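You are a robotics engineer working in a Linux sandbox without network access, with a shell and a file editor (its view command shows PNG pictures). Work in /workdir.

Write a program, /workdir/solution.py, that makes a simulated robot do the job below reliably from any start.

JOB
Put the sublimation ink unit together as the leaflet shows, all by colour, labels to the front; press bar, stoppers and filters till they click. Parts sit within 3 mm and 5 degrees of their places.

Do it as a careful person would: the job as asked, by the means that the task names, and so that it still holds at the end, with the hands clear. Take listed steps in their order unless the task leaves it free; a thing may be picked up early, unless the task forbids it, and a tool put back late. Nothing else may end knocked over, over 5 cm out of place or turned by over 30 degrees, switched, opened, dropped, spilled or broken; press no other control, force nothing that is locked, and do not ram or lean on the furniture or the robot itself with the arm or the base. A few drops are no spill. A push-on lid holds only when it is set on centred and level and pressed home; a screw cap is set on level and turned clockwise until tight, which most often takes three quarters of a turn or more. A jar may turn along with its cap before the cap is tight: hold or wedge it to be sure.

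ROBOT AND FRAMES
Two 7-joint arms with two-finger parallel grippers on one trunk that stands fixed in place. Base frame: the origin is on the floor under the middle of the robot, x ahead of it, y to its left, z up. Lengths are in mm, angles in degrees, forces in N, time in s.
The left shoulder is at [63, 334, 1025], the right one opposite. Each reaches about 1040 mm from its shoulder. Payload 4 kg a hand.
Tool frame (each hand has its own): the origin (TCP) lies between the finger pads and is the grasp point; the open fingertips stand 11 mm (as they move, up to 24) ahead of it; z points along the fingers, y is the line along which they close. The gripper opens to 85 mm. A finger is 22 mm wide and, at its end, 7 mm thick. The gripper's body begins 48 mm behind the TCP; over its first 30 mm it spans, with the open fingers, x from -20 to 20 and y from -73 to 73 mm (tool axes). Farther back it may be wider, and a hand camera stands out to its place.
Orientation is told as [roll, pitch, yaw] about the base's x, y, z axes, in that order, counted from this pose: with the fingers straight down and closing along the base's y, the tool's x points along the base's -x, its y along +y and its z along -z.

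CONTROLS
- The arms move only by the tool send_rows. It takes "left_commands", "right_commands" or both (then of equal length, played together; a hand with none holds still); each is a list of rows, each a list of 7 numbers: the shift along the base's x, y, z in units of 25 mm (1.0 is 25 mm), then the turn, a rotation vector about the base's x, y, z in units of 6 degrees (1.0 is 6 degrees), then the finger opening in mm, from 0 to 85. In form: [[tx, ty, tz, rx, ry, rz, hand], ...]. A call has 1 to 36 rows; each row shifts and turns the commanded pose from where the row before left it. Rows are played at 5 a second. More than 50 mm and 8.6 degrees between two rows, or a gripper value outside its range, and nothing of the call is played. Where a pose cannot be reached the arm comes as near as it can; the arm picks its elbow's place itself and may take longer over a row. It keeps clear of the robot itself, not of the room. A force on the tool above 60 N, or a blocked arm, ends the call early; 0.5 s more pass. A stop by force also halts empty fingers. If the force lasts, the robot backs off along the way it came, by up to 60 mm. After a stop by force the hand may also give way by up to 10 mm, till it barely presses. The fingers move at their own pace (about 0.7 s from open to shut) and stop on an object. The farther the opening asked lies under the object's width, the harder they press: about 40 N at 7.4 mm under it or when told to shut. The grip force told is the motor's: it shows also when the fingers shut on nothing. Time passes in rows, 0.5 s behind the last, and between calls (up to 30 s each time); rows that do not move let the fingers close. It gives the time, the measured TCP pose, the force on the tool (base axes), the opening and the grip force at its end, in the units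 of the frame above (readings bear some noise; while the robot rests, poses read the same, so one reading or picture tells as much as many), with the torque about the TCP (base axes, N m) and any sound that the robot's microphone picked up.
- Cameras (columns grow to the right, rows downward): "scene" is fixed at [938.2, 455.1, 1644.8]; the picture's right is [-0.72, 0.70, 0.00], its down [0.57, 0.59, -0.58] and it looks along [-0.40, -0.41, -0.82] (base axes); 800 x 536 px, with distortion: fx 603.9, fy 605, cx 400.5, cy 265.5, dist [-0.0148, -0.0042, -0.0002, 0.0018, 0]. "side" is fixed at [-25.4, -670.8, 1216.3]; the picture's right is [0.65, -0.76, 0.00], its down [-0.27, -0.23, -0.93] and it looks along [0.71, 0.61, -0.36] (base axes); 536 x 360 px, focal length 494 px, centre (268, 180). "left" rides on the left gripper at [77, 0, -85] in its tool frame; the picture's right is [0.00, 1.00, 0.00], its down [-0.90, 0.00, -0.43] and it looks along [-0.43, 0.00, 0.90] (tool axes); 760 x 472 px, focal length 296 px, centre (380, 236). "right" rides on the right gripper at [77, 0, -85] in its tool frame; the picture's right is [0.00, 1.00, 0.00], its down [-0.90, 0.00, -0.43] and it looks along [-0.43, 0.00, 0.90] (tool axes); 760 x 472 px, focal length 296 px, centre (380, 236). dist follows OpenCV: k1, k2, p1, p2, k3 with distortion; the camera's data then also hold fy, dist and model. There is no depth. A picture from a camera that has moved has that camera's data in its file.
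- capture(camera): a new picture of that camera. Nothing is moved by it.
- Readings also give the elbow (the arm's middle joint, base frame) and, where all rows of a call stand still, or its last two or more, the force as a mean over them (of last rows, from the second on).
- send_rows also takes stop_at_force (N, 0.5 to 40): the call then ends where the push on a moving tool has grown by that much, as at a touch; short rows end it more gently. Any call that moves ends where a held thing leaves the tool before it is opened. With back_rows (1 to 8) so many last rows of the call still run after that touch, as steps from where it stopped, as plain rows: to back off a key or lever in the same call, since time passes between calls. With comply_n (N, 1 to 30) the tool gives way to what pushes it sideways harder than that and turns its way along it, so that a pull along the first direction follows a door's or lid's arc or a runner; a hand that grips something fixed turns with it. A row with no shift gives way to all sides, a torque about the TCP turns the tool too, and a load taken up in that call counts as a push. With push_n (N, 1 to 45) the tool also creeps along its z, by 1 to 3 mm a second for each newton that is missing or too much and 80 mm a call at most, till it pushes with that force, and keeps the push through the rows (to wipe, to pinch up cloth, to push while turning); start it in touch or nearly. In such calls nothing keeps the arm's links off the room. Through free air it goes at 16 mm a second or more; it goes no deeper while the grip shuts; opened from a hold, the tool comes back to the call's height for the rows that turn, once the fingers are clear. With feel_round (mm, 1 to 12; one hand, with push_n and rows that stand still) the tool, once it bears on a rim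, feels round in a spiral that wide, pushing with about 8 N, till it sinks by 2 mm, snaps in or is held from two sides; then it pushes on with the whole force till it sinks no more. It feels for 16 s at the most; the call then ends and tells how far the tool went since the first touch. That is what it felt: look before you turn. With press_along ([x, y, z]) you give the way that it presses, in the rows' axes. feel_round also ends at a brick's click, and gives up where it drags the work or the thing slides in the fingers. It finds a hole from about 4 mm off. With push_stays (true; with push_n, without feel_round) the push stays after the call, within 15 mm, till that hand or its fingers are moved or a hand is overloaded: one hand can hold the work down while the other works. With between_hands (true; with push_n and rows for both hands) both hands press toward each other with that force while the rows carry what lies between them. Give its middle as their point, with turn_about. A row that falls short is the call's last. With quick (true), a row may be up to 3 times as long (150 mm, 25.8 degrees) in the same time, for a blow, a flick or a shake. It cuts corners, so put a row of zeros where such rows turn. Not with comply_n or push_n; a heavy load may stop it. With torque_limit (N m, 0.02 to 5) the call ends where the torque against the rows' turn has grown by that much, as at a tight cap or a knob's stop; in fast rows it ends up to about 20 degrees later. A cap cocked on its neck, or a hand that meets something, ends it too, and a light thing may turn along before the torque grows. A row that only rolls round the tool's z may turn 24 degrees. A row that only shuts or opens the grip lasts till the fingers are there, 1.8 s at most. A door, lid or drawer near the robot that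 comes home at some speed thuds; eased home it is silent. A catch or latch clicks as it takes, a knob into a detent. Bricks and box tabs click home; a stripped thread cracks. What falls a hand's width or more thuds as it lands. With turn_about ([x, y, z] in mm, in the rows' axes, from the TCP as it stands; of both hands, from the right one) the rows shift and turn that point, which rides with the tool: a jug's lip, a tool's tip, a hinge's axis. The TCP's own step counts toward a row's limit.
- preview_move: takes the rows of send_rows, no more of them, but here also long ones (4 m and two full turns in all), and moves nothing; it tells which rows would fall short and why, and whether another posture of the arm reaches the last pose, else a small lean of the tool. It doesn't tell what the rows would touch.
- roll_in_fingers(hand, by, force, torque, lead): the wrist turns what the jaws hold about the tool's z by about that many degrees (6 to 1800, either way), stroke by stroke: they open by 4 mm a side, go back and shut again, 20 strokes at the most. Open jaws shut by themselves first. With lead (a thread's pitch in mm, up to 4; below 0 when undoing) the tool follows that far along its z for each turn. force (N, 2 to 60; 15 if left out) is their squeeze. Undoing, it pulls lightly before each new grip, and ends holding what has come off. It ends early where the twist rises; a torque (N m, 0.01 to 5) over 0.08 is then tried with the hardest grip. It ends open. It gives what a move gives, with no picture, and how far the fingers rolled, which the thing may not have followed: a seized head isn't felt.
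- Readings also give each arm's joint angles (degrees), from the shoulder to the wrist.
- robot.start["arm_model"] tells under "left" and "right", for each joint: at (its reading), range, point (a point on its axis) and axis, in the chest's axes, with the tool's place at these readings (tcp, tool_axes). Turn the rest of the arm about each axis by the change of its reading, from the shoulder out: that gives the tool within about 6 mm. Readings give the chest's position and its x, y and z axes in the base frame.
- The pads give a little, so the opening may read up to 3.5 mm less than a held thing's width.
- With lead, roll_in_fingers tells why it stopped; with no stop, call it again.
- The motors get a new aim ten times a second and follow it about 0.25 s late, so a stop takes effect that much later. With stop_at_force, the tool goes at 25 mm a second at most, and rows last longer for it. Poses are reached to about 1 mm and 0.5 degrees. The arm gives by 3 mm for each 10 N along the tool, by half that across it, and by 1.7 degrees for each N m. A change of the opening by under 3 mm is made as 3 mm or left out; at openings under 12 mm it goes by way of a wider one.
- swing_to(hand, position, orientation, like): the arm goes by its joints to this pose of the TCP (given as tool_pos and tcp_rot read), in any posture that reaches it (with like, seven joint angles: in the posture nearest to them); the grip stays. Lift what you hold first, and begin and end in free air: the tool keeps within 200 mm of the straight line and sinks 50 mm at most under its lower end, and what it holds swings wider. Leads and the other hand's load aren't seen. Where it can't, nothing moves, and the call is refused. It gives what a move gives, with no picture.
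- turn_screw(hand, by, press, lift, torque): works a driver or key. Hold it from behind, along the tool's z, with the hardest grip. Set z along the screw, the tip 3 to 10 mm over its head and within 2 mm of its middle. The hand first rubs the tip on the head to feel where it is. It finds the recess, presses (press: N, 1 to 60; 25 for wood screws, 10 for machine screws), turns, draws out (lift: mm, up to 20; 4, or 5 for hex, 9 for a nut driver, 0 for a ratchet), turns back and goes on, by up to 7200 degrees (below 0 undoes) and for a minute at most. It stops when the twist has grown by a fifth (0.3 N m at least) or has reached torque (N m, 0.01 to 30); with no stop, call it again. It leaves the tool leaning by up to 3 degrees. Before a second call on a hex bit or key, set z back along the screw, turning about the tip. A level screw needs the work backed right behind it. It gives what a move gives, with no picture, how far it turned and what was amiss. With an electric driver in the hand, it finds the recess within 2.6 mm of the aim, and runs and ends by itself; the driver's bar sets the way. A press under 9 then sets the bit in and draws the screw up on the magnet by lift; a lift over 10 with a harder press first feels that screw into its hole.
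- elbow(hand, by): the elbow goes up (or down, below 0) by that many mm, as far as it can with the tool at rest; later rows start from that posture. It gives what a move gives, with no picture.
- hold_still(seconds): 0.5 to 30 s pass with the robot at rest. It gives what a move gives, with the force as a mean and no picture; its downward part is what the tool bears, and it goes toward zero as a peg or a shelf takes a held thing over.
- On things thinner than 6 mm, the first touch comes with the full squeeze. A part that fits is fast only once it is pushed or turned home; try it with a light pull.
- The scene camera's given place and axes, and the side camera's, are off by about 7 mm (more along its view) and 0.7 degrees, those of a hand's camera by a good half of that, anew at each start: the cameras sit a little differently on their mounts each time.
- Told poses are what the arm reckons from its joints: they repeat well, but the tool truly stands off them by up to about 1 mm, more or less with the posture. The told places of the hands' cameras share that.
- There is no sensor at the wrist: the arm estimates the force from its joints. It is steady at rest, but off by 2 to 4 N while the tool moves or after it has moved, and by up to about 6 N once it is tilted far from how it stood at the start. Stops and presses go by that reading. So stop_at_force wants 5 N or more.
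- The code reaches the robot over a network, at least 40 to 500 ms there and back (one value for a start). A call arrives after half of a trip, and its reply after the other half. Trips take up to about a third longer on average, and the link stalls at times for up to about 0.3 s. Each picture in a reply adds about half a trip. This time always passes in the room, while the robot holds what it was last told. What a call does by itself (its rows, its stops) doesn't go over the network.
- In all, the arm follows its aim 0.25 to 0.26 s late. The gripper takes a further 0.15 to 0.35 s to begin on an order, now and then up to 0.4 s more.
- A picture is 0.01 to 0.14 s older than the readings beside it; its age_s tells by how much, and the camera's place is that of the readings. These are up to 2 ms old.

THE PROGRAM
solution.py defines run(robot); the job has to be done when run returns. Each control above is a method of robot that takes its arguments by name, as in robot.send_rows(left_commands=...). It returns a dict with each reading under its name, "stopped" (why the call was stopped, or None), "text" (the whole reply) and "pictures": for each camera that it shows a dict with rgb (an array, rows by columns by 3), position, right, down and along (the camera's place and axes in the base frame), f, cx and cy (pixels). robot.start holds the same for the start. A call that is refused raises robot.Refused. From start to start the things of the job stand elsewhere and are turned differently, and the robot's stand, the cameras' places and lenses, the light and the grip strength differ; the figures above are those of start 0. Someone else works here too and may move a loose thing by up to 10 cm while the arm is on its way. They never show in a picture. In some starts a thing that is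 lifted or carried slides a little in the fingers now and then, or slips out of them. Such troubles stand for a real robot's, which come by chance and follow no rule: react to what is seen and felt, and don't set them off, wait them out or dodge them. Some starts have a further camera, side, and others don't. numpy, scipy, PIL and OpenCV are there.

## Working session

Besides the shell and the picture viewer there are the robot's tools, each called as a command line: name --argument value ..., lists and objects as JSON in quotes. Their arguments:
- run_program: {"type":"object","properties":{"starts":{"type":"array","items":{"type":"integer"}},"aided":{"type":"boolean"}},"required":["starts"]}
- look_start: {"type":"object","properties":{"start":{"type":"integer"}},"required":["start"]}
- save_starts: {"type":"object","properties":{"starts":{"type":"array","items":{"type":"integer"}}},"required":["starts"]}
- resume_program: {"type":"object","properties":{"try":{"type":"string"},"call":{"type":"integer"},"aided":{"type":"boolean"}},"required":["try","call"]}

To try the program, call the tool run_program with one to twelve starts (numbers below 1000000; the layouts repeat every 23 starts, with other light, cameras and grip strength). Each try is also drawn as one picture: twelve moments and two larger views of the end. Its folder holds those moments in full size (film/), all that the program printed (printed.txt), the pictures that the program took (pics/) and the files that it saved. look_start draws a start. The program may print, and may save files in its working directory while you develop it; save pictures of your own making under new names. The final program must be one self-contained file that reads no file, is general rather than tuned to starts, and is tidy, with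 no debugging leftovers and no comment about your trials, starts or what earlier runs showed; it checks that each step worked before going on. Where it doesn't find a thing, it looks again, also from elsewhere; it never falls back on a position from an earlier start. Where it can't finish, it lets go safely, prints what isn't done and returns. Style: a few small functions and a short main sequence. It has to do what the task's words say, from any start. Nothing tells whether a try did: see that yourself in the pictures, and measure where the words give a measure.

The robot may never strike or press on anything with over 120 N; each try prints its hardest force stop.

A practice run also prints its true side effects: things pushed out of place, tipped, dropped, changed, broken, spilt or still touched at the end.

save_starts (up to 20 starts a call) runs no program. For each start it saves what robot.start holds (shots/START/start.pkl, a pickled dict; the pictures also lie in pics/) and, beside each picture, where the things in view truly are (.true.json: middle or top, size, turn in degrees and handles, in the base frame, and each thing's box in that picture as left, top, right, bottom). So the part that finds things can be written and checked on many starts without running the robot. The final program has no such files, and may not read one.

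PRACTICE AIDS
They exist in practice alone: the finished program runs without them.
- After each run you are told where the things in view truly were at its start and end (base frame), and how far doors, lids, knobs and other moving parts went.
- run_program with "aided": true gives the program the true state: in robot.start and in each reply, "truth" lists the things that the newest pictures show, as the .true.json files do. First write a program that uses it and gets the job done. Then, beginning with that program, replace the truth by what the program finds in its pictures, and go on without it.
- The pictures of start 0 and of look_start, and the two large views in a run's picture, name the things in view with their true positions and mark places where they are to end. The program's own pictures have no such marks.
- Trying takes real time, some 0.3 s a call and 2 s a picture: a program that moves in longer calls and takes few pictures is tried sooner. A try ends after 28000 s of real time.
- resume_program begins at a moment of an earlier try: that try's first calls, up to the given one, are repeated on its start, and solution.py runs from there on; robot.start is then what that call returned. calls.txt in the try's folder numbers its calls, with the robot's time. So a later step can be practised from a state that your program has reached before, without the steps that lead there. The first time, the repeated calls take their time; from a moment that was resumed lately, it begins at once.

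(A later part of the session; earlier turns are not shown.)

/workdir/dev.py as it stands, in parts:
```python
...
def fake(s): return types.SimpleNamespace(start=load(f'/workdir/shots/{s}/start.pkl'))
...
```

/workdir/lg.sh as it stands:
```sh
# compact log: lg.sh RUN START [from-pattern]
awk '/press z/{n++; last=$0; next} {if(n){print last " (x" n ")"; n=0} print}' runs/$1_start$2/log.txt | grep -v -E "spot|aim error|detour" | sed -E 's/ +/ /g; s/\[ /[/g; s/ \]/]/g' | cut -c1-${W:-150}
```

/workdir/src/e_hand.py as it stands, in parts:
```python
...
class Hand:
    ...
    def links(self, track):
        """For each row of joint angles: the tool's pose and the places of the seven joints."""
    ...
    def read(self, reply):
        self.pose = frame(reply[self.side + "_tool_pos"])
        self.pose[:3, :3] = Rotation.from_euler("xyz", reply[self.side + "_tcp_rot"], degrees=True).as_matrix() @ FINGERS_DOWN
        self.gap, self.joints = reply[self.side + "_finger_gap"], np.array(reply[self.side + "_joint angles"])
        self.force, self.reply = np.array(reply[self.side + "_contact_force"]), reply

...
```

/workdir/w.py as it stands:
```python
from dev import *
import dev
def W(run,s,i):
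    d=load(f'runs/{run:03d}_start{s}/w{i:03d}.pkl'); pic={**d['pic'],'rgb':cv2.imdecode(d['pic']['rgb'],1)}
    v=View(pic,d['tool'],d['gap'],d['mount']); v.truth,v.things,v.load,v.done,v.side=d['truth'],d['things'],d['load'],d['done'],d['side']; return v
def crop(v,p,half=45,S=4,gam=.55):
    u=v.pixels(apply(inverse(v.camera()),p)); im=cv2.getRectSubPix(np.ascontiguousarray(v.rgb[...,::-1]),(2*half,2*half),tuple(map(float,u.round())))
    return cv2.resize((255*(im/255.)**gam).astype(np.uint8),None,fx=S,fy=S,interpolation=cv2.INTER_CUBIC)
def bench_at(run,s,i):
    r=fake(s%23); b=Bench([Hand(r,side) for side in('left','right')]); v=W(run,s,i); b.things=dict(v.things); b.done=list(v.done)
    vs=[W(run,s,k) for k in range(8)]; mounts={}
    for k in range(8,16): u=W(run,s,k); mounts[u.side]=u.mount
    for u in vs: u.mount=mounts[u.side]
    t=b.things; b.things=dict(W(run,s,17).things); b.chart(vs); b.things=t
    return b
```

run_program --starts '[155,162,164,166,168,170]' --aided true

```text
start 155: the program ran to its end; ended at 2330 s after 1585 calls; force stops 0; side effects: none; picture: runs/032_start155/film.png
truly, at the start (base frame, mm): ink tank holder middle [707.0, 71.0, 808.0], turned -98.0 degrees; cyan ink tank middle [559.0, 280.0, 804.0], turned -99.0 degrees; magenta ink tank middle [653.0, 418.0, 804.0], turned 13.0 degrees; yellow ink tank middle [731.0, 262.0, 804.0], turned -87.0 degrees; black ink tank middle [734.0, 370.0, 804.0], turned -65.0 degrees; retaining bar middle [575.0, 158.0, 779.0], turned -62.0 degrees; cyan fill stopper middle [528.0, -173.0, 767.0], turned -50.0 degrees; magenta fill stopper middle [715.0, -127.0, 767.0], turned -150.0 degrees; yellow fill stopper middle [674.0, -97.0, 767.0], turned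 -158.0 degrees; black fill stopper middle [517.0, 7.0, 767.0], turned 163.0 degrees; cyan air filter middle [654.0, -134.0, 768.0], turned 179.0 degrees; magenta air filter middle [512.0, 42.0, 768.0], turned -131.0 degrees; yellow air filter middle [601.0, 8.0, 780.0], turned -90.0 degrees; black air filter middle [513.0, -58.0, 768.0], turned -63.0 degrees; plug block middle [580.0, -55.0, 766.0], turned -90.0 degrees; leaflet middle [693.0, -385.0, 893.0], turned -104.0 degrees
truly, at the end (base frame, mm): ink tank holder middle [707.0, 71.0, 808.0], turned -98.0 degrees; cyan ink tank middle [719.0, 165.0, 811.0], turned -98.0 degrees; magenta ink tank middle [714.0, 123.0, 811.0], turned -98.0 degrees; yellow ink tank middle [708.0, 82.0, 811.0], turned -98.0 degrees; black ink tank middle [702.0, 41.0, 811.0], turned -98.0 degrees; retaining bar middle [711.0, 103.0, 866.0], turned -98.0 degrees; cyan fill stopper middle [704.0, 167.0, 858.0], turned 173.0 degrees; magenta fill stopper middle [699.0, 126.0, 858.0], turned 174.0 degrees; yellow fill stopper middle [692.0, 84.0, 858.0], turned 178.0 degrees; black fill stopper middle [686.0, 43.0, 858.0], turned 141.0 degrees; cyan air filter middle [703.0, -127.0, 770.0], turned 9.0 degrees; magenta air filter middle [730.0, 121.0, 863.0], turned -149.0 degrees; yellow air filter middle [724.0, 80.0, 863.0], turned -39.0 degrees; black air filter middle [513.0, -58.0, 768.0], turned -63.0 degrees
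truly, parts that move: sticky roll turns from 0 (shut) to 360 (open) degrees: 0 at the start, 0 to 0 on the way, 0 at the end
cyan filter: it slipped out of the fingers
cyan filter: the cyan filter is not where it was
cyan filter: the cyan filter was not found
cyan filter: the cyan filter is not where it was
cyan filter: the cyan filter is not where it was
cyan filter: the cyan filter is not where it was
cyan filter: the cyan filter is not where it was
cyan filter: the cyan filter is not where it was
Not done: cyan filter, black filter

start 162: the program ran to its end; ended at 1191 s after 756 calls; force stops 0; side effects: none; picture: runs/032_start162/film.png
truly, at the start (base frame, mm): ink tank holder middle [691.0, 38.0, 808.0], turned -90.0 degrees; cyan ink tank middle [585.0, 225.0, 804.0], turned -86.0 degrees; magenta ink tank middle [738.0, 364.0, 804.0], turned -138.0 degrees; yellow ink tank middle [742.0, 257.0, 804.0], turned -81.0 degrees; black ink tank middle [595.0, 327.0, 804.0], turned 96.0 degrees; retaining bar middle [575.0, 108.0, 779.0], turned -62.0 degrees; cyan fill stopper middle [715.0, -152.0, 767.0], turned -28.0 degrees; magenta fill stopper middle [579.0, -20.0, 775.0], turned -89.0 degrees; yellow fill stopper middle [532.0, -167.0, 767.0], turned 11.0 degrees; black fill stopper middle [673.0, -150.0, 767.0], turned 40.0 degrees; cyan air filter middle [519.0, -68.0, 768.0], turned 50.0 degrees; magenta air filter middle [752.0, -84.0, 768.0], turned 117.0 degrees; yellow air filter middle [521.0, -17.0, 768.0], turned -72.0 degrees; black air filter middle [623.0, -103.0, 780.0], turned -89.0 degrees; plug block middle [601.0, -83.0, 766.0], turned -89.0 degrees
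truly, at the end (base frame, mm): ink tank holder middle [691.0, 38.0, 808.0], turned -90.0 degrees; cyan ink tank middle [691.0, 134.0, 811.0], turned -90.0 degrees; magenta ink tank middle [691.0, 90.0, 811.0], turned -90.0 degrees; yellow ink tank middle [690.0, 50.0, 811.0], turned -90.0 degrees; black ink tank middle [691.0, 7.0, 811.0], turned -91.0 degrees; retaining bar middle [690.0, 70.0, 866.0], turned -90.0 degrees; cyan fill stopper middle [675.0, 134.0, 858.0], turned -178.0 degrees; magenta fill stopper middle [675.0, 91.0, 858.0], turned -29.0 degrees; yellow fill stopper middle [674.0, 50.0, 858.0], turned -133.0 degrees; black fill stopper middle [675.0, 7.0, 858.0], turned 118.0 degrees; cyan air filter middle [707.0, 134.0, 863.0], turned 180.0 degrees; magenta air filter middle [707.0, 90.0, 863.0], turned -16.0 degrees; yellow air filter middle [706.0, 50.0, 863.0], turned 10.0 degrees; black air filter middle [707.0, 7.0, 863.0], turned 21.0 degrees; window sash middle [342.0, 593.0, 1545.0], turned to 0.0 degrees (shut 0.0, open 80.0)
truly, parts that move: window sash turns from 0 (shut) to 80 (open) degrees: 0 at the start, 0 to 0 on the way, 0 at the end; sticky roll turns from 0 (shut) to 360 (open) degrees: 0 at the start, 0 to 0 on the way, 0 at the end
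The unit is assembled.

start 164: the program ran to its end; ended at 45 s after 21 calls; force stops 0; side effects: none; picture: runs/032_start164/film.png
truly, at the start (base frame, mm): ink tank holder middle [783.0, 89.0, 808.0], turned 91.0 degrees; cyan ink tank middle [584.0, 73.0, 804.0], turned 52.0 degrees; magenta ink tank middle [605.0, 437.0, 804.0], turned 119.0 degrees; yellow ink tank middle [698.0, 245.0, 804.0], turned -76.0 degrees; black ink tank middle [806.0, 339.0, 804.0], turned 24.0 degrees; retaining bar middle [568.0, 251.0, 766.0], turned -89.0 degrees; cyan fill stopper middle [724.0, -78.0, 767.0], turned -75.0 degrees; magenta fill stopper middle [645.0, 222.0, 767.0], turned 76.0 degrees; yellow fill stopper middle [691.0, 177.0, 767.0], turned -19.0 degrees; black fill stopper middle [670.0, 130.0, 767.0], turned -91.0 degrees; cyan air filter middle [562.0, -56.0, 768.0], turned 172.0 degrees; magenta air filter middle [704.0, -7.0, 768.0], turned 161.0 degrees; yellow air filter middle [697.0, 80.0, 768.0], turned -111.0 degrees; black air filter middle [627.0, 168.0, 768.0], turned -167.0 degrees; plug block middle [630.0, -55.0, 766.0], turned -90.0 degrees; leaflet middle [743.0, -385.0, 893.0], turned -104.0 degrees
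truly, at the end (base frame, mm): ink tank holder middle [783.0, 89.0, 808.0], turned 91.0 degrees; cyan ink tank middle [584.0, 73.0, 804.0], turned 52.0 degrees; magenta ink tank middle [605.0, 437.0, 804.0], turned 119.0 degrees; yellow ink tank middle [698.0, 245.0, 804.0], turned -76.0 degrees; black ink tank middle [806.0, 339.0, 804.0], turned 24.0 degrees; retaining bar middle [568.0, 251.0, 766.0], turned -89.0 degrees; cyan fill stopper middle [724.0, -78.0, 767.0], turned -75.0 degrees; magenta fill stopper middle [645.0, 222.0, 767.0], turned 76.0 degrees; yellow fill stopper middle [691.0, 177.0, 767.0], turned -19.0 degrees; black fill stopper middle [670.0, 130.0, 767.0], turned -91.0 degrees; cyan air filter middle [562.0, -56.0, 768.0], turned 172.0 degrees; magenta air filter middle [704.0, -7.0, 768.0], turned 161.0 degrees; yellow air filter middle [697.0, 80.0, 768.0], turned -111.0 degrees; black air filter middle [627.0, 168.0, 768.0], turned -167.0 degrees
truly, parts that move: window sash turns from 0 (shut) to 80 (open) degrees: -0 at the start, -0 to -0 on the way, -0 at the end
survey: stopped (left hand): the arm was blocked (forearm on something outside); the commanded pose is now the measured one
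survey: stopped (left hand): the arm was blocked (upper arm on something outside); the commanded pose is now the measured one
survey: stopped (left hand): the arm was blocked (upper arm on something outside); the commanded pose is now the measured one
withdraw: stopped (left hand): the arm was blocked (upper arm on something outside); the commanded pose is now the measured one
Not done: cyan tank, magenta tank, yellow tank, black tank, bar, magenta stopper, yellow stopper, cyan stopper, black stopper, magenta filter, yellow filter, cyan filter, black filter

start 166: the program ran to its end; ended at 1534 s after 805 calls; force stops 0; side effects: none; picture: runs/032_start166/film.png
truly, at the start (base frame, mm): ink tank holder middle [749.0, 52.0, 808.0], turned -87.0 degrees; cyan ink tank middle [659.0, 226.0, 804.0], turned -95.0 degrees; magenta ink tank middle [716.0, 290.0, 804.0], turned -32.0 degrees; yellow ink tank middle [730.0, 225.0, 804.0], turned -87.0 degrees; black ink tank middle [696.0, 366.0, 804.0], turned 60.0 degrees; retaining bar middle [625.0, 108.0, 779.0], turned -62.0 degrees; cyan fill stopper middle [569.0, -123.0, 767.0], turned 92.0 degrees; magenta fill stopper middle [574.0, -70.0, 767.0], turned -91.0 degrees; yellow fill stopper middle [702.0, -159.0, 767.0], turned 90.0 degrees; black fill stopper middle [751.0, -124.0, 767.0], turned -62.0 degrees; cyan air filter middle [651.0, -84.0, 780.0], turned -90.0 degrees; magenta air filter middle [705.0, -124.0, 768.0], turned -141.0 degrees; yellow air filter middle [562.0, -15.0, 768.0], turned 139.0 degrees; black air filter middle [651.0, -126.0, 780.0], turned -90.0 degrees; plug block middle [630.0, -105.0, 766.0], turned -90.0 degrees
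truly, at the end (base frame, mm): ink tank holder middle [749.0, 52.0, 808.0], turned -87.0 degrees; cyan ink tank middle [743.0, 146.0, 811.0], turned -87.0 degrees; magenta ink tank middle [746.0, 104.0, 811.0], turned -87.0 degrees; yellow ink tank middle [748.0, 62.0, 811.0], turned -87.0 degrees; black ink tank middle [750.0, 21.0, 811.0], turned -88.0 degrees; retaining bar middle [747.0, 84.0, 866.0], turned -87.0 degrees; cyan fill stopper middle [727.0, 146.0, 858.0], turned -163.0 degrees; magenta fill stopper middle [730.0, 104.0, 858.0], turned -157.0 degrees; yellow fill stopper middle [732.0, 62.0, 858.0], turned -139.0 degrees; black fill stopper middle [734.0, 20.0, 858.0], turned 160.0 degrees; cyan air filter middle [759.0, 147.0, 863.0], turned 32.0 degrees; magenta air filter middle [762.0, 105.0, 863.0], turned -157.0 degrees; yellow air filter middle [764.0, 63.0, 863.0], turned -109.0 degrees; black air filter middle [766.0, 22.0, 863.0], turned 12.0 degrees; window sash middle [392.0, 593.0, 1545.0], turned to 0.0 degrees (shut 0.0, open 80.0)
truly, parts that move: window sash turns from 0 (shut) to 80 (open) degrees: 0 at the start, 0 to 0 on the way, 0 at the end; sticky roll turns from 0 (shut) to 360 (open) degrees: 0 at the start, 0 to 0 on the way, 0 at the end
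The unit is assembled.

start 168: the program ran to its end; ended at 1330 s after 775 calls; force stops 0; side effects: none; picture: runs/032_start168/film.png
truly, at the start (base frame, mm): ink tank holder middle [691.0, 88.0, 808.0], turned -90.0 degrees; cyan ink tank middle [604.0, 309.0, 804.0], turned -91.0 degrees; magenta ink tank middle [706.0, 410.0, 804.0], turned 7.0 degrees; yellow ink tank middle [686.0, 285.0, 804.0], turned 14.0 degrees; black ink tank middle [775.0, 185.0, 804.0], turned 124.0 degrees; retaining bar middle [580.0, 156.0, 779.0], turned -66.0 degrees; cyan fill stopper middle [744.0, -79.0, 767.0], turned -80.0 degrees; magenta fill stopper middle [551.0, 308.0, 767.0], turned 155.0 degrees; yellow fill stopper middle [516.0, -113.0, 767.0], turned 66.0 degrees; black fill stopper middle [559.0, -34.0, 775.0], turned -90.0 degrees; cyan air filter middle [520.0, -166.0, 768.0], turned -29.0 degrees; magenta air filter middle [652.0, -90.0, 768.0], turned -54.0 degrees; yellow air filter middle [699.0, -87.0, 768.0], turned 3.0 degrees; black air filter middle [514.0, -68.0, 768.0], turned 105.0 degrees; plug block middle [580.0, -55.0, 766.0], turned -90.0 degrees; leaflet middle [693.0, -385.0, 893.0], turned -104.0 degrees
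truly, at the end (base frame, mm): ink tank holder middle [691.0, 88.0, 808.0], turned -90.0 degrees; cyan ink tank middle [691.0, 183.0, 811.0], turned -90.0 degrees; magenta ink tank middle [690.0, 140.0, 811.0], turned -90.0 degrees; yellow ink tank middle [691.0, 98.0, 811.0], turned -90.0 degrees; black ink tank middle [691.0, 57.0, 811.0], turned -90.0 degrees; retaining bar middle [690.0, 120.0, 866.0], turned -90.0 degrees; cyan fill stopper middle [675.0, 183.0, 858.0], turned -176.0 degrees; magenta fill stopper middle [674.0, 140.0, 858.0], turned -159.0 degrees; yellow fill stopper middle [675.0, 98.0, 858.0], turned -166.0 degrees; black fill stopper middle [675.0, 57.0, 858.0], turned 176.0 degrees; cyan air filter middle [707.0, 183.0, 863.0], turned 168.0 degrees; magenta air filter middle [706.0, 140.0, 863.0], turned 98.0 degrees; yellow air filter middle [707.0, 98.0, 863.0], turned 159.0 degrees; black air filter middle [707.0, 57.0, 863.0], turned 170.0 degrees
truly, parts that move: sticky roll turns from 0 (shut) to 360 (open) degrees: 0 at the start, 0 to 0 on the way, 0 at the end
The unit is assembled.

start 170: the program ran to its end; ended at 1170 s after 707 calls; force stops 0; side effects: none; picture: runs/032_start170/film.png
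truly, at the start (base frame, mm): ink tank holder middle [635.0, 153.0, 808.0], turned -92.0 degrees; cyan ink tank middle [517.0, 345.0, 804.0], turned -76.0 degrees; magenta ink tank middle [723.0, 256.0, 804.0], turned 152.0 degrees; yellow ink tank middle [600.0, 355.0, 804.0], turned -117.0 degrees; black ink tank middle [710.0, 472.0, 804.0], turned -98.0 degrees; retaining bar middle [527.0, 211.0, 779.0], turned -66.0 degrees; cyan fill stopper middle [663.0, -56.0, 767.0], turned 110.0 degrees; magenta fill stopper middle [472.0, -123.0, 767.0], turned 143.0 degrees; yellow fill stopper middle [461.0, 67.0, 767.0], turned 144.0 degrees; black fill stopper middle [610.0, -72.0, 767.0], turned -18.0 degrees; cyan air filter middle [690.0, -8.0, 768.0], turned 11.0 degrees; magenta air filter middle [466.0, 15.0, 768.0], turned -117.0 degrees; yellow air filter middle [662.0, 343.0, 768.0], turned 7.0 degrees; black air filter middle [551.0, -26.0, 780.0], turned -90.0 degrees; plug block middle [530.0, -5.0, 766.0], turned -90.0 degrees; leaflet middle [643.0, -335.0, 893.0], turned -104.0 degrees
truly, at the end (base frame, mm): ink tank holder middle [635.0, 153.0, 808.0], turned -92.0 degrees; cyan ink tank middle [637.0, 248.0, 811.0], turned -92.0 degrees; magenta ink tank middle [636.0, 206.0, 811.0], turned -92.0 degrees; yellow ink tank middle [634.0, 164.0, 811.0], turned -92.0 degrees; black ink tank middle [633.0, 122.0, 811.0], turned -92.0 degrees; retaining bar middle [635.0, 185.0, 866.0], turned -92.0 degrees; cyan fill stopper middle [621.0, 249.0, 858.0], turned -163.0 degrees; magenta fill stopper middle [620.0, 207.0, 858.0], turned -177.0 degrees; yellow fill stopper middle [618.0, 165.0, 858.0], turned 152.0 degrees; black fill stopper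 middle [617.0, 123.0, 858.0], turned 159.0 degrees; cyan air filter middle [653.0, 248.0, 863.0], turned 69.0 degrees; magenta air filter middle [652.0, 206.0, 863.0], turned 59.0 degrees; yellow air filter middle [650.0, 164.0, 863.0], turned 28.0 degrees; black air filter middle [649.0, 122.0, 863.0], turned 167.0 degrees
truly, parts that move: sticky roll turns from 0 (shut) to 360 (open) degrees: 0 at the start, 0 to 0 on the way, 0 at the end
The unit is assembled.
```

```bash
cd /workdir; cut -c1-230 runs/032_start164/moves.txt; cat runs/032_start164/log.txt; head -30 runs/032_start164/calls.txt
```

```text
w0 r t 1.4 p [ 520.1 -156.3 1022.6] aim-p [ 0.  -0.1  0. ] F [ 0.   0.1 -0.2] gap 85.2 ff 0.2 q [-1, 31, -38, 76, 19, 79, 144] 
w0 r t 6.1 p [ 435.9 -251.3 1148.7] aim-p [-0.3  0.1 -0.3] F [-0.7 -1.7  1.6] gap 85.2 ff 0.2 q [-2, 3, -22, 87, 10, 81, 70] 
w0 r t 10.7 p [ 307.7 -322.4 1220.8] aim-p [-0.1  0.5 -0.1] F [ 0.6 -1.5  2. ] gap 85.2 ff 0.0 q [3, -26, 0, 98, 2, 82, -3] 
w0 r t 11.7 p [ 308.3 -323.2 1220.6] aim-p [-0.4 -0.3  0.2] F [ 0.8 -0.9  2.4] gap 85.2 ff 0.0 q [3, -26, 0, 98, 2, 82, -3] 
w0 l t 12.6 p [ 469.4  274.2 1067.3] aim-p [0. 0. 0.] F [ 0.4 -0.5  0.3] gap 85.2 ff 0.0 q [138, -47, 78, 88, 46, 100, 126] 
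w0 l t 15.3 p [ 469.4  274.2 1067.3] aim-p [0. 0. 0.] F [ 0.4 -0.4  0.6] gap 40.5 ff 0.0 q [138, -47, 78, 88, 46, 100, 126] 
w0 l t 18.0 p [ 475.8  265.  1147.2] aim-p [0. 0. 0.] F [-0.5  1.8  1.2] gap 40.5 ff 0.2 q [132, -39, 72, 82, 45, 99, 116] {'stopped': 'stopped (left hand): the arm was blocked (forearm on something outside); the commanded pose is
w0 l t 19.6 p [ 475.8  265.  1147.3] aim-p [ 0.   0.  -0.1] F [-0.4  2.   1.1] gap 84.8 ff 0.2 q [132, -39, 72, 82, 45, 99, 116] {'hardest press of base, trunk or arm so far': '63 N', 'stops so far': 1}
w0 l t 22.0 p [ 463.9  272.9 1195.3] aim-p [0. 0. 0.] F [0.  0.3 2.2] gap 84.8 ff 0.0 q [129, -36, 63, 82, 50, 103, 104] {'stopped': 'stopped (left hand): the arm was blocked (upper arm on something outside); the commanded pose is
w0 l t 23.0 p [ 465.1  272.1 1194.8] aim-p [-1.2  0.8  0.5] F [ 0.1 -1.   0.6] gap 84.8 ff 0.1 q [129, -36, 63, 82, 50, 103, 104] {'hardest press of base, trunk or arm so far': '80 N', 'stops so far': 2}
w0 l t 25.1 p [ 451.7  252.  1209.1] aim-p [0. 0. 0.] F [-0.3 -2.9 -0.9] gap 84.8 ff 0.0 q [130, -37, 58, 82, 50, 104, 98] {'stopped': 'stopped (left hand): the arm was blocked (upper arm on something outside); the commanded pose 
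w0 l t 26.0 p [ 451.4  253.2 1209.8] aim-p [ 0.3 -1.2 -0.7] F [ 1.9 -1.8 -1.3] gap 84.8 ff 0.0 q [129, -36, 59, 82, 49, 103, 98] {'hardest press of base, trunk or arm so far': '80 N', 'stops so far': 3}
w0 l t 29.3 p [ 381.   219.9 1204.9] aim-p [0. 0. 0.] F [ 0.3  1.  -0.3] gap 84.8 ff 0.0 q [126, -31, 55, 85, 38, 103, 87] {'stopped': 'stopped (left hand): the arm was blocked (upper arm on something outside); the commanded pose 
w0 l t 30.2 p [ 380.9  219.9 1204.8] aim-p [0.1 0.  0.1] F [ 0.5  0.8 -0.1] gap 84.8 ff 0.1 q [126, -31, 55, 86, 38, 103, 87] {'hardest press of base, trunk or arm so far': '80 N', 'stops so far': 4}
w0 l t 35.0 p [ 441.   231.1 1287.2] aim-p [ 0.1 -0.5  0.6] F [ 0.6 -1.3 -0.5] gap 84.8 ff 0.0 q [86, -16, 25, 96, 57, 83, 27] {'hardest press of base, trunk or arm so far': '80 N', 'stops so far': 4}
w0 l t 37.6 p [ 364.4  331.6 1228.4] aim-p [ 0.  -0.  -0.1] F [ 2.4 -2.1  0.9] gap 84.8 ff 0.1 q [47, -22, 14, 97, 30, 84, 12] {'hardest press of base, trunk or arm so far': '80 N', 'stops so far': 4}
w0 l t 40.5 p [ 305.5  324.4 1221. ] aim-p [ 0.4 -0.2 -0.3] F [2.1 1.7 0.2] gap 84.8 ff 0.1 q [2, -26, 0, 98, 1, 83, -2] {'hardest press of base, trunk or arm so far': '80 N', 'stops so far': 4}
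w0 l t 41.5 p [ 306.2  325.3 1221. ] aim-p [ 0.1 -0.1  0. ] F [1.2 1.3 0.2] gap 84.8 ff 0.0 q [2, -26, 0, 98, 1, 83, -2] {'hardest press of base, trunk or arm so far': '80 N', 'stops so far': 4}
w0 r t 42.4 p [ 308.2 -323.6 1220.9] aim-p [-0.3  0.1 -0.1] F [ 0.7 -0.8  2.4] gap 85.2 ff 0.2 q [3, -26, 0, 98, 2, 82, -3] {'hardest press of base, trunk or arm so far': '80 N', 'stops so far': 4}
w0 r t 43.5 p [ 307.7 -321.9 1220.7] aim-p [-0.1  0.   0. ] F [-0.2 -1.3  2.1] gap 85.2 ff 0.1 q [3, -26, 0, 98, 2, 82, -3] {'hardest press of base, trunk or arm so far': '80 N', 'stops so far': 4}
w0 r t 44.4 p [ 308.1 -323.4 1220.9] aim-p [-0.2 -0.1 -0.1] F [ 0.6 -1.7  2.3] gap 85.2 ff 0.1 q [3, -26, 0, 98, 2, 82, -3] {'hardest press of base, trunk or arm so far': '80 N', 'stops so far': 4}
   detour 27
TROUBLE  stopped (left hand): the arm was blocked (forearm on something outside); the commanded pose is now the measured one
   detour 32
TROUBLE  stopped (left hand): the arm was blocked (upper arm on something outside); the commanded pose is now the measured one
   detour 20
TROUBLE  stopped (left hand): the arm was blocked (upper arm on something outside); the commanded pose is now the measured one
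   detour 33
TROUBLE  stopped (left hand): the arm was blocked (upper arm on something outside); the commanded pose is now the measured one
   detour 40
1 1.4 s send_rows
2 6.1 s swing_to
3 10.7 s swing_to
4 11.7 s send_rows
5 12.6 s send_rows
6 15.3 s send_rows
7 18.0 s swing_to
8 19.6 s send_rows
9 22.0 s swing_to
10 23.0 s send_rows
11 25.1 s swing_to
12 26.0 s send_rows
13 29.3 s swing_to
14 30.2 s send_rows
15 35.0 s swing_to
16 37.6 s swing_to
17 40.5 s swing_to
18 41.5 s send_rows
19 42.4 s send_rows
20 43.5 s swing_to
21 44.4 s send_rows
```

View /workdir/runs/032_start164/film.png

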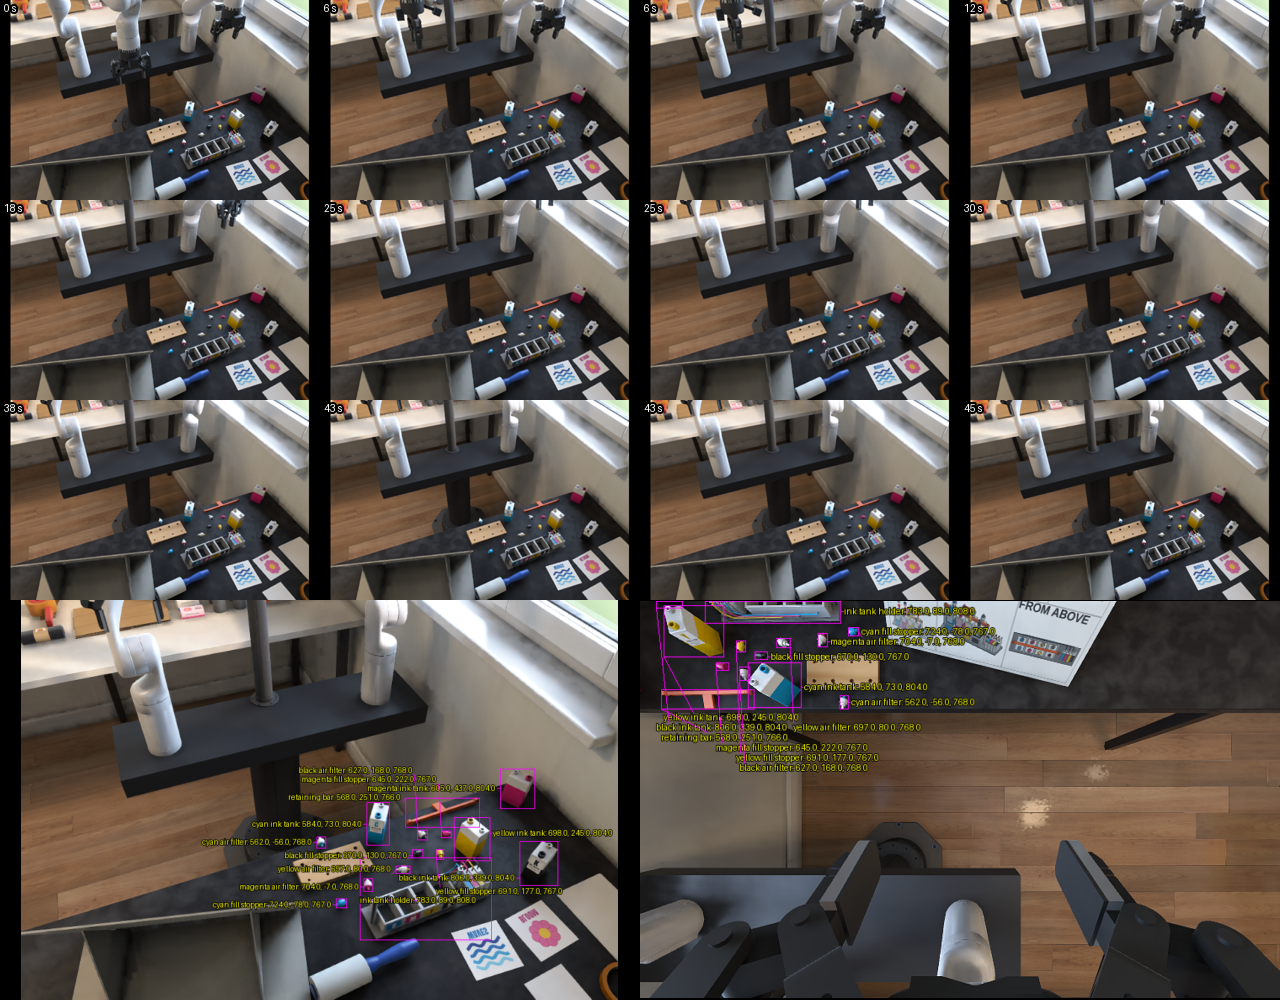

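```bash
cd /workdir && W=150 sh lg.sh 032 155 | sed -n '/cyan filter plan/,$p' | head -60; for s in 155 162 166 168 170; do echo == $s; grep -E -B1 -A2 "felt" runs/032_start$s/log.txt | grep -E "sunk|felt|miss" | sed -E 's/ +/ /g; s/\[ /[/g; s/ \]/]/g' | cut -c1-100; done
```

```text
cyan filter plan right cost 17.0 17 6 lean 135 tilt 45>45 [581.6 215.1 768.5] t 901
 w93 sighting cyan filter | 0.59 err [-0.7 -0.5 1.] 0.2 moved [0.2 0.3 0.5] 0.2
TROUBLE cyan filter it slipped out of the fingers
 w96 inspect cyan filter | 0.22 err [-0.7 -1.8 -0.9] 142.4 | 0.16 (3 79) | 0.13 (2 99)
cyan filter plan right cost 6.2 17 12 lean 50 tilt 15>50 final t 942
 w97 sighting cyan filter | 0.30 err [-1.8 -2.2 -0.7] 143.2 moved [-1.1 -0.3 0.1] 0.9
TROUBLE cyan filter the cyan filter is not where it was
 w115 inspect cyan filter | 0.16 err [-0.1 -0.8 -1.5] 146.0 | 0.16 (2 65) | 0.15 (2 81)
 w118 inspect cyan filter
 w121 inspect cyan filter | 0.07 err [-28.3 111.5 39.] 106.5 | 0.06 (123 122) | 0.05 (111 121)
 w124 inspect cyan filter | 0.04 err [87.5 272.4 85.5] 109.6 | 0.04 (337 77) | 0.03 (300 88)
 w126 inspect cyan filter
 w129 inspect cyan filter | 0.17 err [122.5 271. -0.9] 119.0 | 0.12 (301 87) | 0.12 (308 80)
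 w132 inspect cyan filter | 0.11 err [163.7 241.9 -0.9] 171.5 | 0.07 (293 146) | 0.07 (298 35)
 w133 inspect cyan filter
TROUBLE cyan filter the cyan filter was not found
 w135 inspect cyan filter | 0.20 err [0.2 -0.4 -1.5] 146.0 | 0.16 (2 66) | 0.14 (2 74)
 w137 inspect cyan filter | 0.08 err [118.6 20.8 -1.5] 98.5 | 0.07 (113 101) | 0.05 (107 109)
 w140 inspect cyan filter
 w143 inspect cyan filter | 0.07 err [-21.9 112.2 39.] 112.7 | 0.07 (119 98) | 0.07 (134 138)
 w146 inspect cyan filter | 0.06 err [96.4 299.8 85.5] 69.3 | 0.05 (242 104) | 0.04 (307 87)
 w148 inspect cyan filter
 w151 inspect cyan filter | 0.15 err [124.9 269.8 -0.9] 80.3 | 0.15 (298 96) | 0.15 (307 83)
 w154 inspect cyan filter | 0.10 err [175. 240.8 -1.5] 35.1 | 0.08 (280 160) | 0.08 (284 174)
 w155 inspect cyan filter
cyan filter plan right cost 14.8 17 12 lean 90 tilt 10>90 final t 1364
 w156 sighting cyan filter | 0.21 err [-2.4 -0.6 -1.] 146.0 moved [-2.6 -0.2 0.5] 0.1
TROUBLE cyan filter the cyan filter is not where it was
 w175 inspect cyan filter | 0.18 err [-0.5 -0.9 -1.5] 145.4 | 0.17 (2 66) | 0.15 (2 72)
 w178 inspect cyan filter
 w181 inspect cyan filter | 0.07 err [-27.3 112. 39.] 97.6 | 0.04 (107 114) | 0.03 (125 122)
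 w184 inspect cyan filter | 0.07 err [86.8 275.6 85.5] 111.3 | 0.02 (321 92) | 0.00 (324 38)
 w186 inspect cyan filter
 w189 inspect cyan filter | 0.16 err [122.4 273.2 -0.9] 95.1 | 0.15 (301 74) | 0.09 (307 96)
 w192 inspect cyan filter | 0.07 err [147.9 238.2 -0.9] 172.4 | 0.07 (290 169) | 0.05 (299 38)
 w193 inspect cyan filter
cyan filter plan right cost 14.5 30 12 lean 90 tilt 20>40 [594.7 233.1 768.5] t 1634
 w194 sighting cyan filter | 0.11 err [1. -0.7 -1.3] 145.1 moved [1.5 0.1 0.2] 1.4
TROUBLE cyan filter the cyan filter is not where it was
 w197 inspect cyan filter | 0.16 err [1.5 -0.5 -0.9] 64.9 | 0.14 (2 138) | 0.14 (2 146)
 w200 inspect cyan filter | 0.17 err [-0.1 -0.2 -1.5] 145.9 | 0.14 (2 65) | 0.14 (2 78)
 w203 inspect cyan filter
 w206 inspect cyan filter | 0.08 err [-27.2 112.1 39.] 106.6 | 0.02 (107 124) | 0.02 (121 86)
 w209 inspect cyan filter | 0.09 err [-20.1 283.5 85.5] 44.4 | 0.05 (331 79) | 0.03 (330 69)
 w211 inspect cyan filter
 w214 inspect cyan filter | 0.14 err [121.6 282.8 -1.5] 81.8 | 0.13 (308 123) | 0.11 (298 78)
 w217 inspect cyan filter | 0.09 err [141. 238.5 -0.9] 173.7 | 0.08 (278 140) | 0.08 (296 34)
 w218 inspect cyan filter
cyan filter plan right cost 15.1 30 12 lean 90 tilt 10>50 [581.6 244.9 768.5] t 1822
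 w219 sighting cyan filter | 0.10 err [-1.7 -1.3 -1.] 145.7 moved [-1.6 -1.1 0.5] 2.4
TROUBLE cyan filter the cyan filter is not where it was
 w238 inspect cyan filter | 0.15 err [0.4 -1.7 -0.9] 80.8 | 0.14 (2 67) | 0.11 (2 145)
 w241 inspect cyan filter
 w244 inspect cyan filter | 0.09 err [-26.3 112.7 39.] 104.0 | 0.06 (108 94) | 0.05 (120 88)
 w247 inspect cyan filter | 0.05 err [93.3 297.1 85.5] 74.5 | 0.05 (302 113) | 0.04 (240 108)
 w249 inspect cyan filter
 w252 inspect cyan filter | 0.17 err [122.5 272.7 -0.9] 95.9 | 0.15 (297 118) | 0.14 (307 77)
 w255 inspect cyan filter | 0.11 err [163.2 242.6 -0.9] 165.8 | 0.10 (276 145) | 0.06 (279 145)
 w256 inspect cyan filter
cyan filter plan left cost 119.6 17 6 lean 80 tilt 20>10 [581.6 244.9 768.5] t 2099
== 155
 sunk to 2.4 [2.3 -1.2 7.3]
 felt to -1.3 [-3.7 -1.3 -0.2] None
== 162
 sunk to 3.2 [-3.5 -1.5 0.9]
 felt to -0.3 [-4.3 -1.1 0.] None
== 166
 sunk to 8.0 [2.1 2.8 0.4]
 felt to -2.9 [-2.7 1.8 -6.4] it sank and bears again, or is None
== 168
 sunk to 2.5 [2. -2.5 4.5]
 felt to -1.7 [-1.4 -0.9 -0.7] None
== 170
 sunk to 31.1 [-0.2 1.4 1.4]
 felt to -8.7 [2. 1.6 -31.8] it sank and bears again, or is None
 sunk to 3.0 [-1.7 2.1 7.7]
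 felt to -1.0 [-1.7 0.1 -0.5] None
```

```bash
cd /workdir && export OMP_NUM_THREADS=1 OPENBLAS_NUM_THREADS=1; ls runs/032_start164 runs/032_start164/pics runs/032_start164/film | head -50; cat > k54.py <<'EOF'
from w import *
r=fake(3); h=Hand(r,'left'); np.set_printoptions(precision=0)
for q in ([138,-47,78,88,46,100,126],[132,-39,72,82,45,99,116],[129,-36,63,82,50,103,104],[130,-37,58,82,50,104,98],[126,-31,55,85,38,103,87],[86,-16,25,96,57,83,27],[2,-26,0,98,1,83,-2]):
    t,p=h.links(np.array([q],float)); print(q,'sh',p[1][0],'j3',p[2][0],'elbow',p[3][0],'j5',p[4][0],'wrist',p[5][0],'tcp',t[0,:3,3])
import re
for f in sorted(glob.glob('runs/0[23]*/moves.txt')):
    L=open(f).read().split('\n')[:12]; s=''
    for side in 'lr':
        l=next((l for l in L if l.split()[1:2]==[side]),None)
        if l: s+=' '+side+re.search(r'q (\[.*?\])',l)[1]
    if 'start' in f and int(f[5:8]) in(20,26,29,30,32): print(f[5:17],s)
EOF
python k54.py
```

```text
runs/032_start164:
calls.txt
film
film.png
log.txt
moves.txt
pics
printed.txt
solution.py

runs/032_start164/film:
00_0s.png
01_6s.png
02_6s.png
03_12s.png
04_18s.png
05_25s.png
06_25s.png
07_30s.png
08_38s.png
09_43s.png
10_43s.png
11_45s.png

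runs/032_start164/pics:
000_left.json
000_left.png
000_right.json
000_right.png
000_scene.json
000_scene.png
000_side.json
000_side.png
[138, -47, 78, 88, 46, 100, 126] sh [  64.  326. 1025.] j3 [ 182.  424. 1168.] elbow [ 292.  525. 1316.] j5 [ 407.  356. 1358.] wrist [ 467.  270. 1376.] tcp [ 464.  268. 1067.]
[132, -39, 72, 82, 45, 99, 116] sh [  64.  326. 1025.] j3 [ 157.  420. 1188.] elbow [ 241.  517. 1356.] j5 [ 362.  360. 1422.] wrist [ 425.  281. 1454.] tcp [ 479.  266. 1150.]
[129, -36, 63, 82, 50, 103, 104] sh [  64.  327. 1025.] j3 [ 147.  419. 1195.] elbow [ 220.  513. 1369.] j5 [ 321.  350. 1451.] wrist [ 374.  268. 1490.] tcp [ 466.  274. 1195.]
[130, -37, 58, 82, 50, 104, 98] sh [  64.  326. 1025.] j3 [ 150.  419. 1193.] elbow [ 226.  515. 1364.] j5 [ 310.  348. 1456.] wrist [ 355.  264. 1502.] tcp [ 453.  253. 1208.]
[126, -31, 55, 85, 38, 103, 87] sh [  64.  327. 1025.] j3 [ 133.  411. 1205.] elbow [ 191.  497. 1388.] j5 [ 269.  320. 1468.] wrist [ 311.  231. 1507.] tcp [ 382.  216. 1206.]
[86, -16, 25, 96, 57, 83, 27] sh [  65.  330. 1025.] j3 [  68.  389. 1227.] elbow [  58.  443. 1430.] j5 [ 153.  260. 1462.] wrist [ 204.  169. 1477.] tcp [ 442.  226. 1288.]
[2, -26, 0, 98, 1, 83, -2] sh [  60.  335. 1025.] j3 [ -32.  345. 1214.] elbow [-124.  342. 1403.] j5 [  74.  329. 1467.] wrist [ 174.  325. 1500.] tcp [ 305.  325. 1220.]
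020_start116  l[-4, 10, -28, 86, 4, 85, 156] r[-16, 16, -50, 83, 12, 86, 146]
020_start118  l[-25, 23, -47, 92, 17, 73, 155] r[-3, 18, -40, 81, 12, 85, 143]
020_start123  l[139, -47, 83, 91, 47, 94, 126] r[-13, 16, -47, 81, 11, 88, 146]
020_start127  l[-8, 30, -44, 80, 21, 78, 144] r[-3, 19, -40, 85, 12, 80, 142]
020_start131  l[-3, 23, -28, 79, 11, 81, 156] r[-28, 30, -65, 83, 27, 84, 144]
020_start133  l[-5, 17, -21, 81, 6, 83, 165] r[-27, 32, -68, 80, 29, 86, 141]
026_start119  l[-9, 23, -33, 82, 12, 79, 155] r[-27, 31, -65, 83, 28, 84, 142]
026_start120  l[-17, 29, -50, 84, 22, 78, 146] r[-10, 17, -46, 82, 12, 86, 144]
026_start122  l[-19, 24, -47, 83, 18, 80, 152] r[-10, 29, -46, 78, 21, 82, 145]
026_start124  l[18, 18, 35, 86, -10, 79, -163] r[24, 25, -16, 80, 7, 76, 140]
026_start125  l[32, 26, 52, 88, -21, 76, -158] r[24, 23, -16, 66, 6, 92, 142]
026_start126  l[-35, 27, -69, 80, 25, 90, 148] r[3, 18, -34, 77, 10, 88, 144]
029_start121  l[-26, 24, -55, 81, 20, 84, 151] r[-5, 31, -42, 77, 20, 80, 144]
029_start128  l[-9, 24, -33, 86, 13, 74, 154] r[-30, 22, -71, 88, 21, 85, 138]
029_start129  l[-40, 30, -76, 86, 29, 86, 145] r[-1, 32, -38, 76, 19, 79, 143]
029_start130  l[-20, 15, -31, 94, 8, 74, 168] r[44, 17, 0, 75, 0, 88, 136]
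029_start132  l[3, 14, -28, 80, 7, 87, 150] r[-9, 31, -46, 80, 22, 78, 144]
029_start134  l[-13, 21, -35, 83, 12, 80, 158] r[-3, 17, -39, 79, 10, 88, 145]
030_start139  l[-5, 17, -39, 86, 11, 81, 145] r[-28, 31, -68, 80, 29, 87, 142]
030_start141  l[-16, 25, -42, 88, 17, 73, 152] r[-6, 18, -43, 82, 12, 85, 143]
030_start146  l[-8, 10, -33, 86, 5, 85, 155] r[8, 20, -30, 74, 10, 89, 142]
030_start150  l[-37, 26, -85, 85, 26, 92, 133] r[-32, 20, -74, 84, 20, 90, 140]
030_start154  l[4, 12, -22, 84, 4, 85, 154] r[-25, 33, -63, 86, 29, 79, 140]
030_start156  l[-5, 15, -36, 87, 9, 81, 148] r[-29, 29, -65, 82, 27, 85, 144]
032_start155  l[4, 14, -26, 86, 6, 81, 150] r[-9, 31, -47, 76, 22, 82, 143]
032_start162  l[-14, 25, -40, 87, 16, 74, 152] r[3, 18, -32, 78, 9, 87, 145]
032_start164  l[138, -47, 78, 88, 46, 100, 126] r[-1, 31, -38, 76, 19, 79, 144]
032_start166  l[6, 17, -28, 77, 8, 88, 146] r[-16, 15, -47, 88, 11, 82, 148]
032_start168  l[-8, 14, -40, 81, 9, 88, 149] r[1, 33, -38, 74, 20, 79, 142]
032_start170  l[-41, 24, -69, 84, 22, 88, 153] r[35, 17, -10, 90, 3, 73, 135]
```

look_start --start 164

```text
clock: 0.0
left_tool_pos: [469.4, 274.2, 1067.3]
left_tcp_rot: [0.0, 0.0, 0.0]
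left_contact_force: [0.0, 0.0, 0.0]
left_torque: [0.0, 0.0, 0.0]
left_finger_gap: 85.2
left_finger_force: 0.1
left_joint angles: [137.6, -46.8, 78.5, 87.5, 46.5, 100.0, 126.2]
left_elbow: [291.1, 525.9, 1317.1]
right_tool_pos: [520.1, -156.4, 1022.6]
right_tcp_rot: [0.0, 0.0, 0.0]
right_contact_force: [0.0, 0.0, 0.0]
right_torque: [0.0, 0.0, 0.0]
right_finger_gap: 85.2
right_finger_force: 0.1
right_joint angles: [-1.4, 30.9, -37.6, 75.8, 18.6, 79.4, 144.4]
right_elbow: [272.0, -341.9, 1387.9]
chest position: [-0.1, 0.0, 1024.6]
chest axes: [[1.0, -0.0002, 0.0], [0.0002, 1.0, 0.0], [0.0, 0.0, 1.0]]
pictures: runs/033_start164/pics/000_scene.png, runs/033_start164/pics/000_right.png, runs/033_start164/pics/000_left.png, runs/033_start164/pics/000_side.png
```

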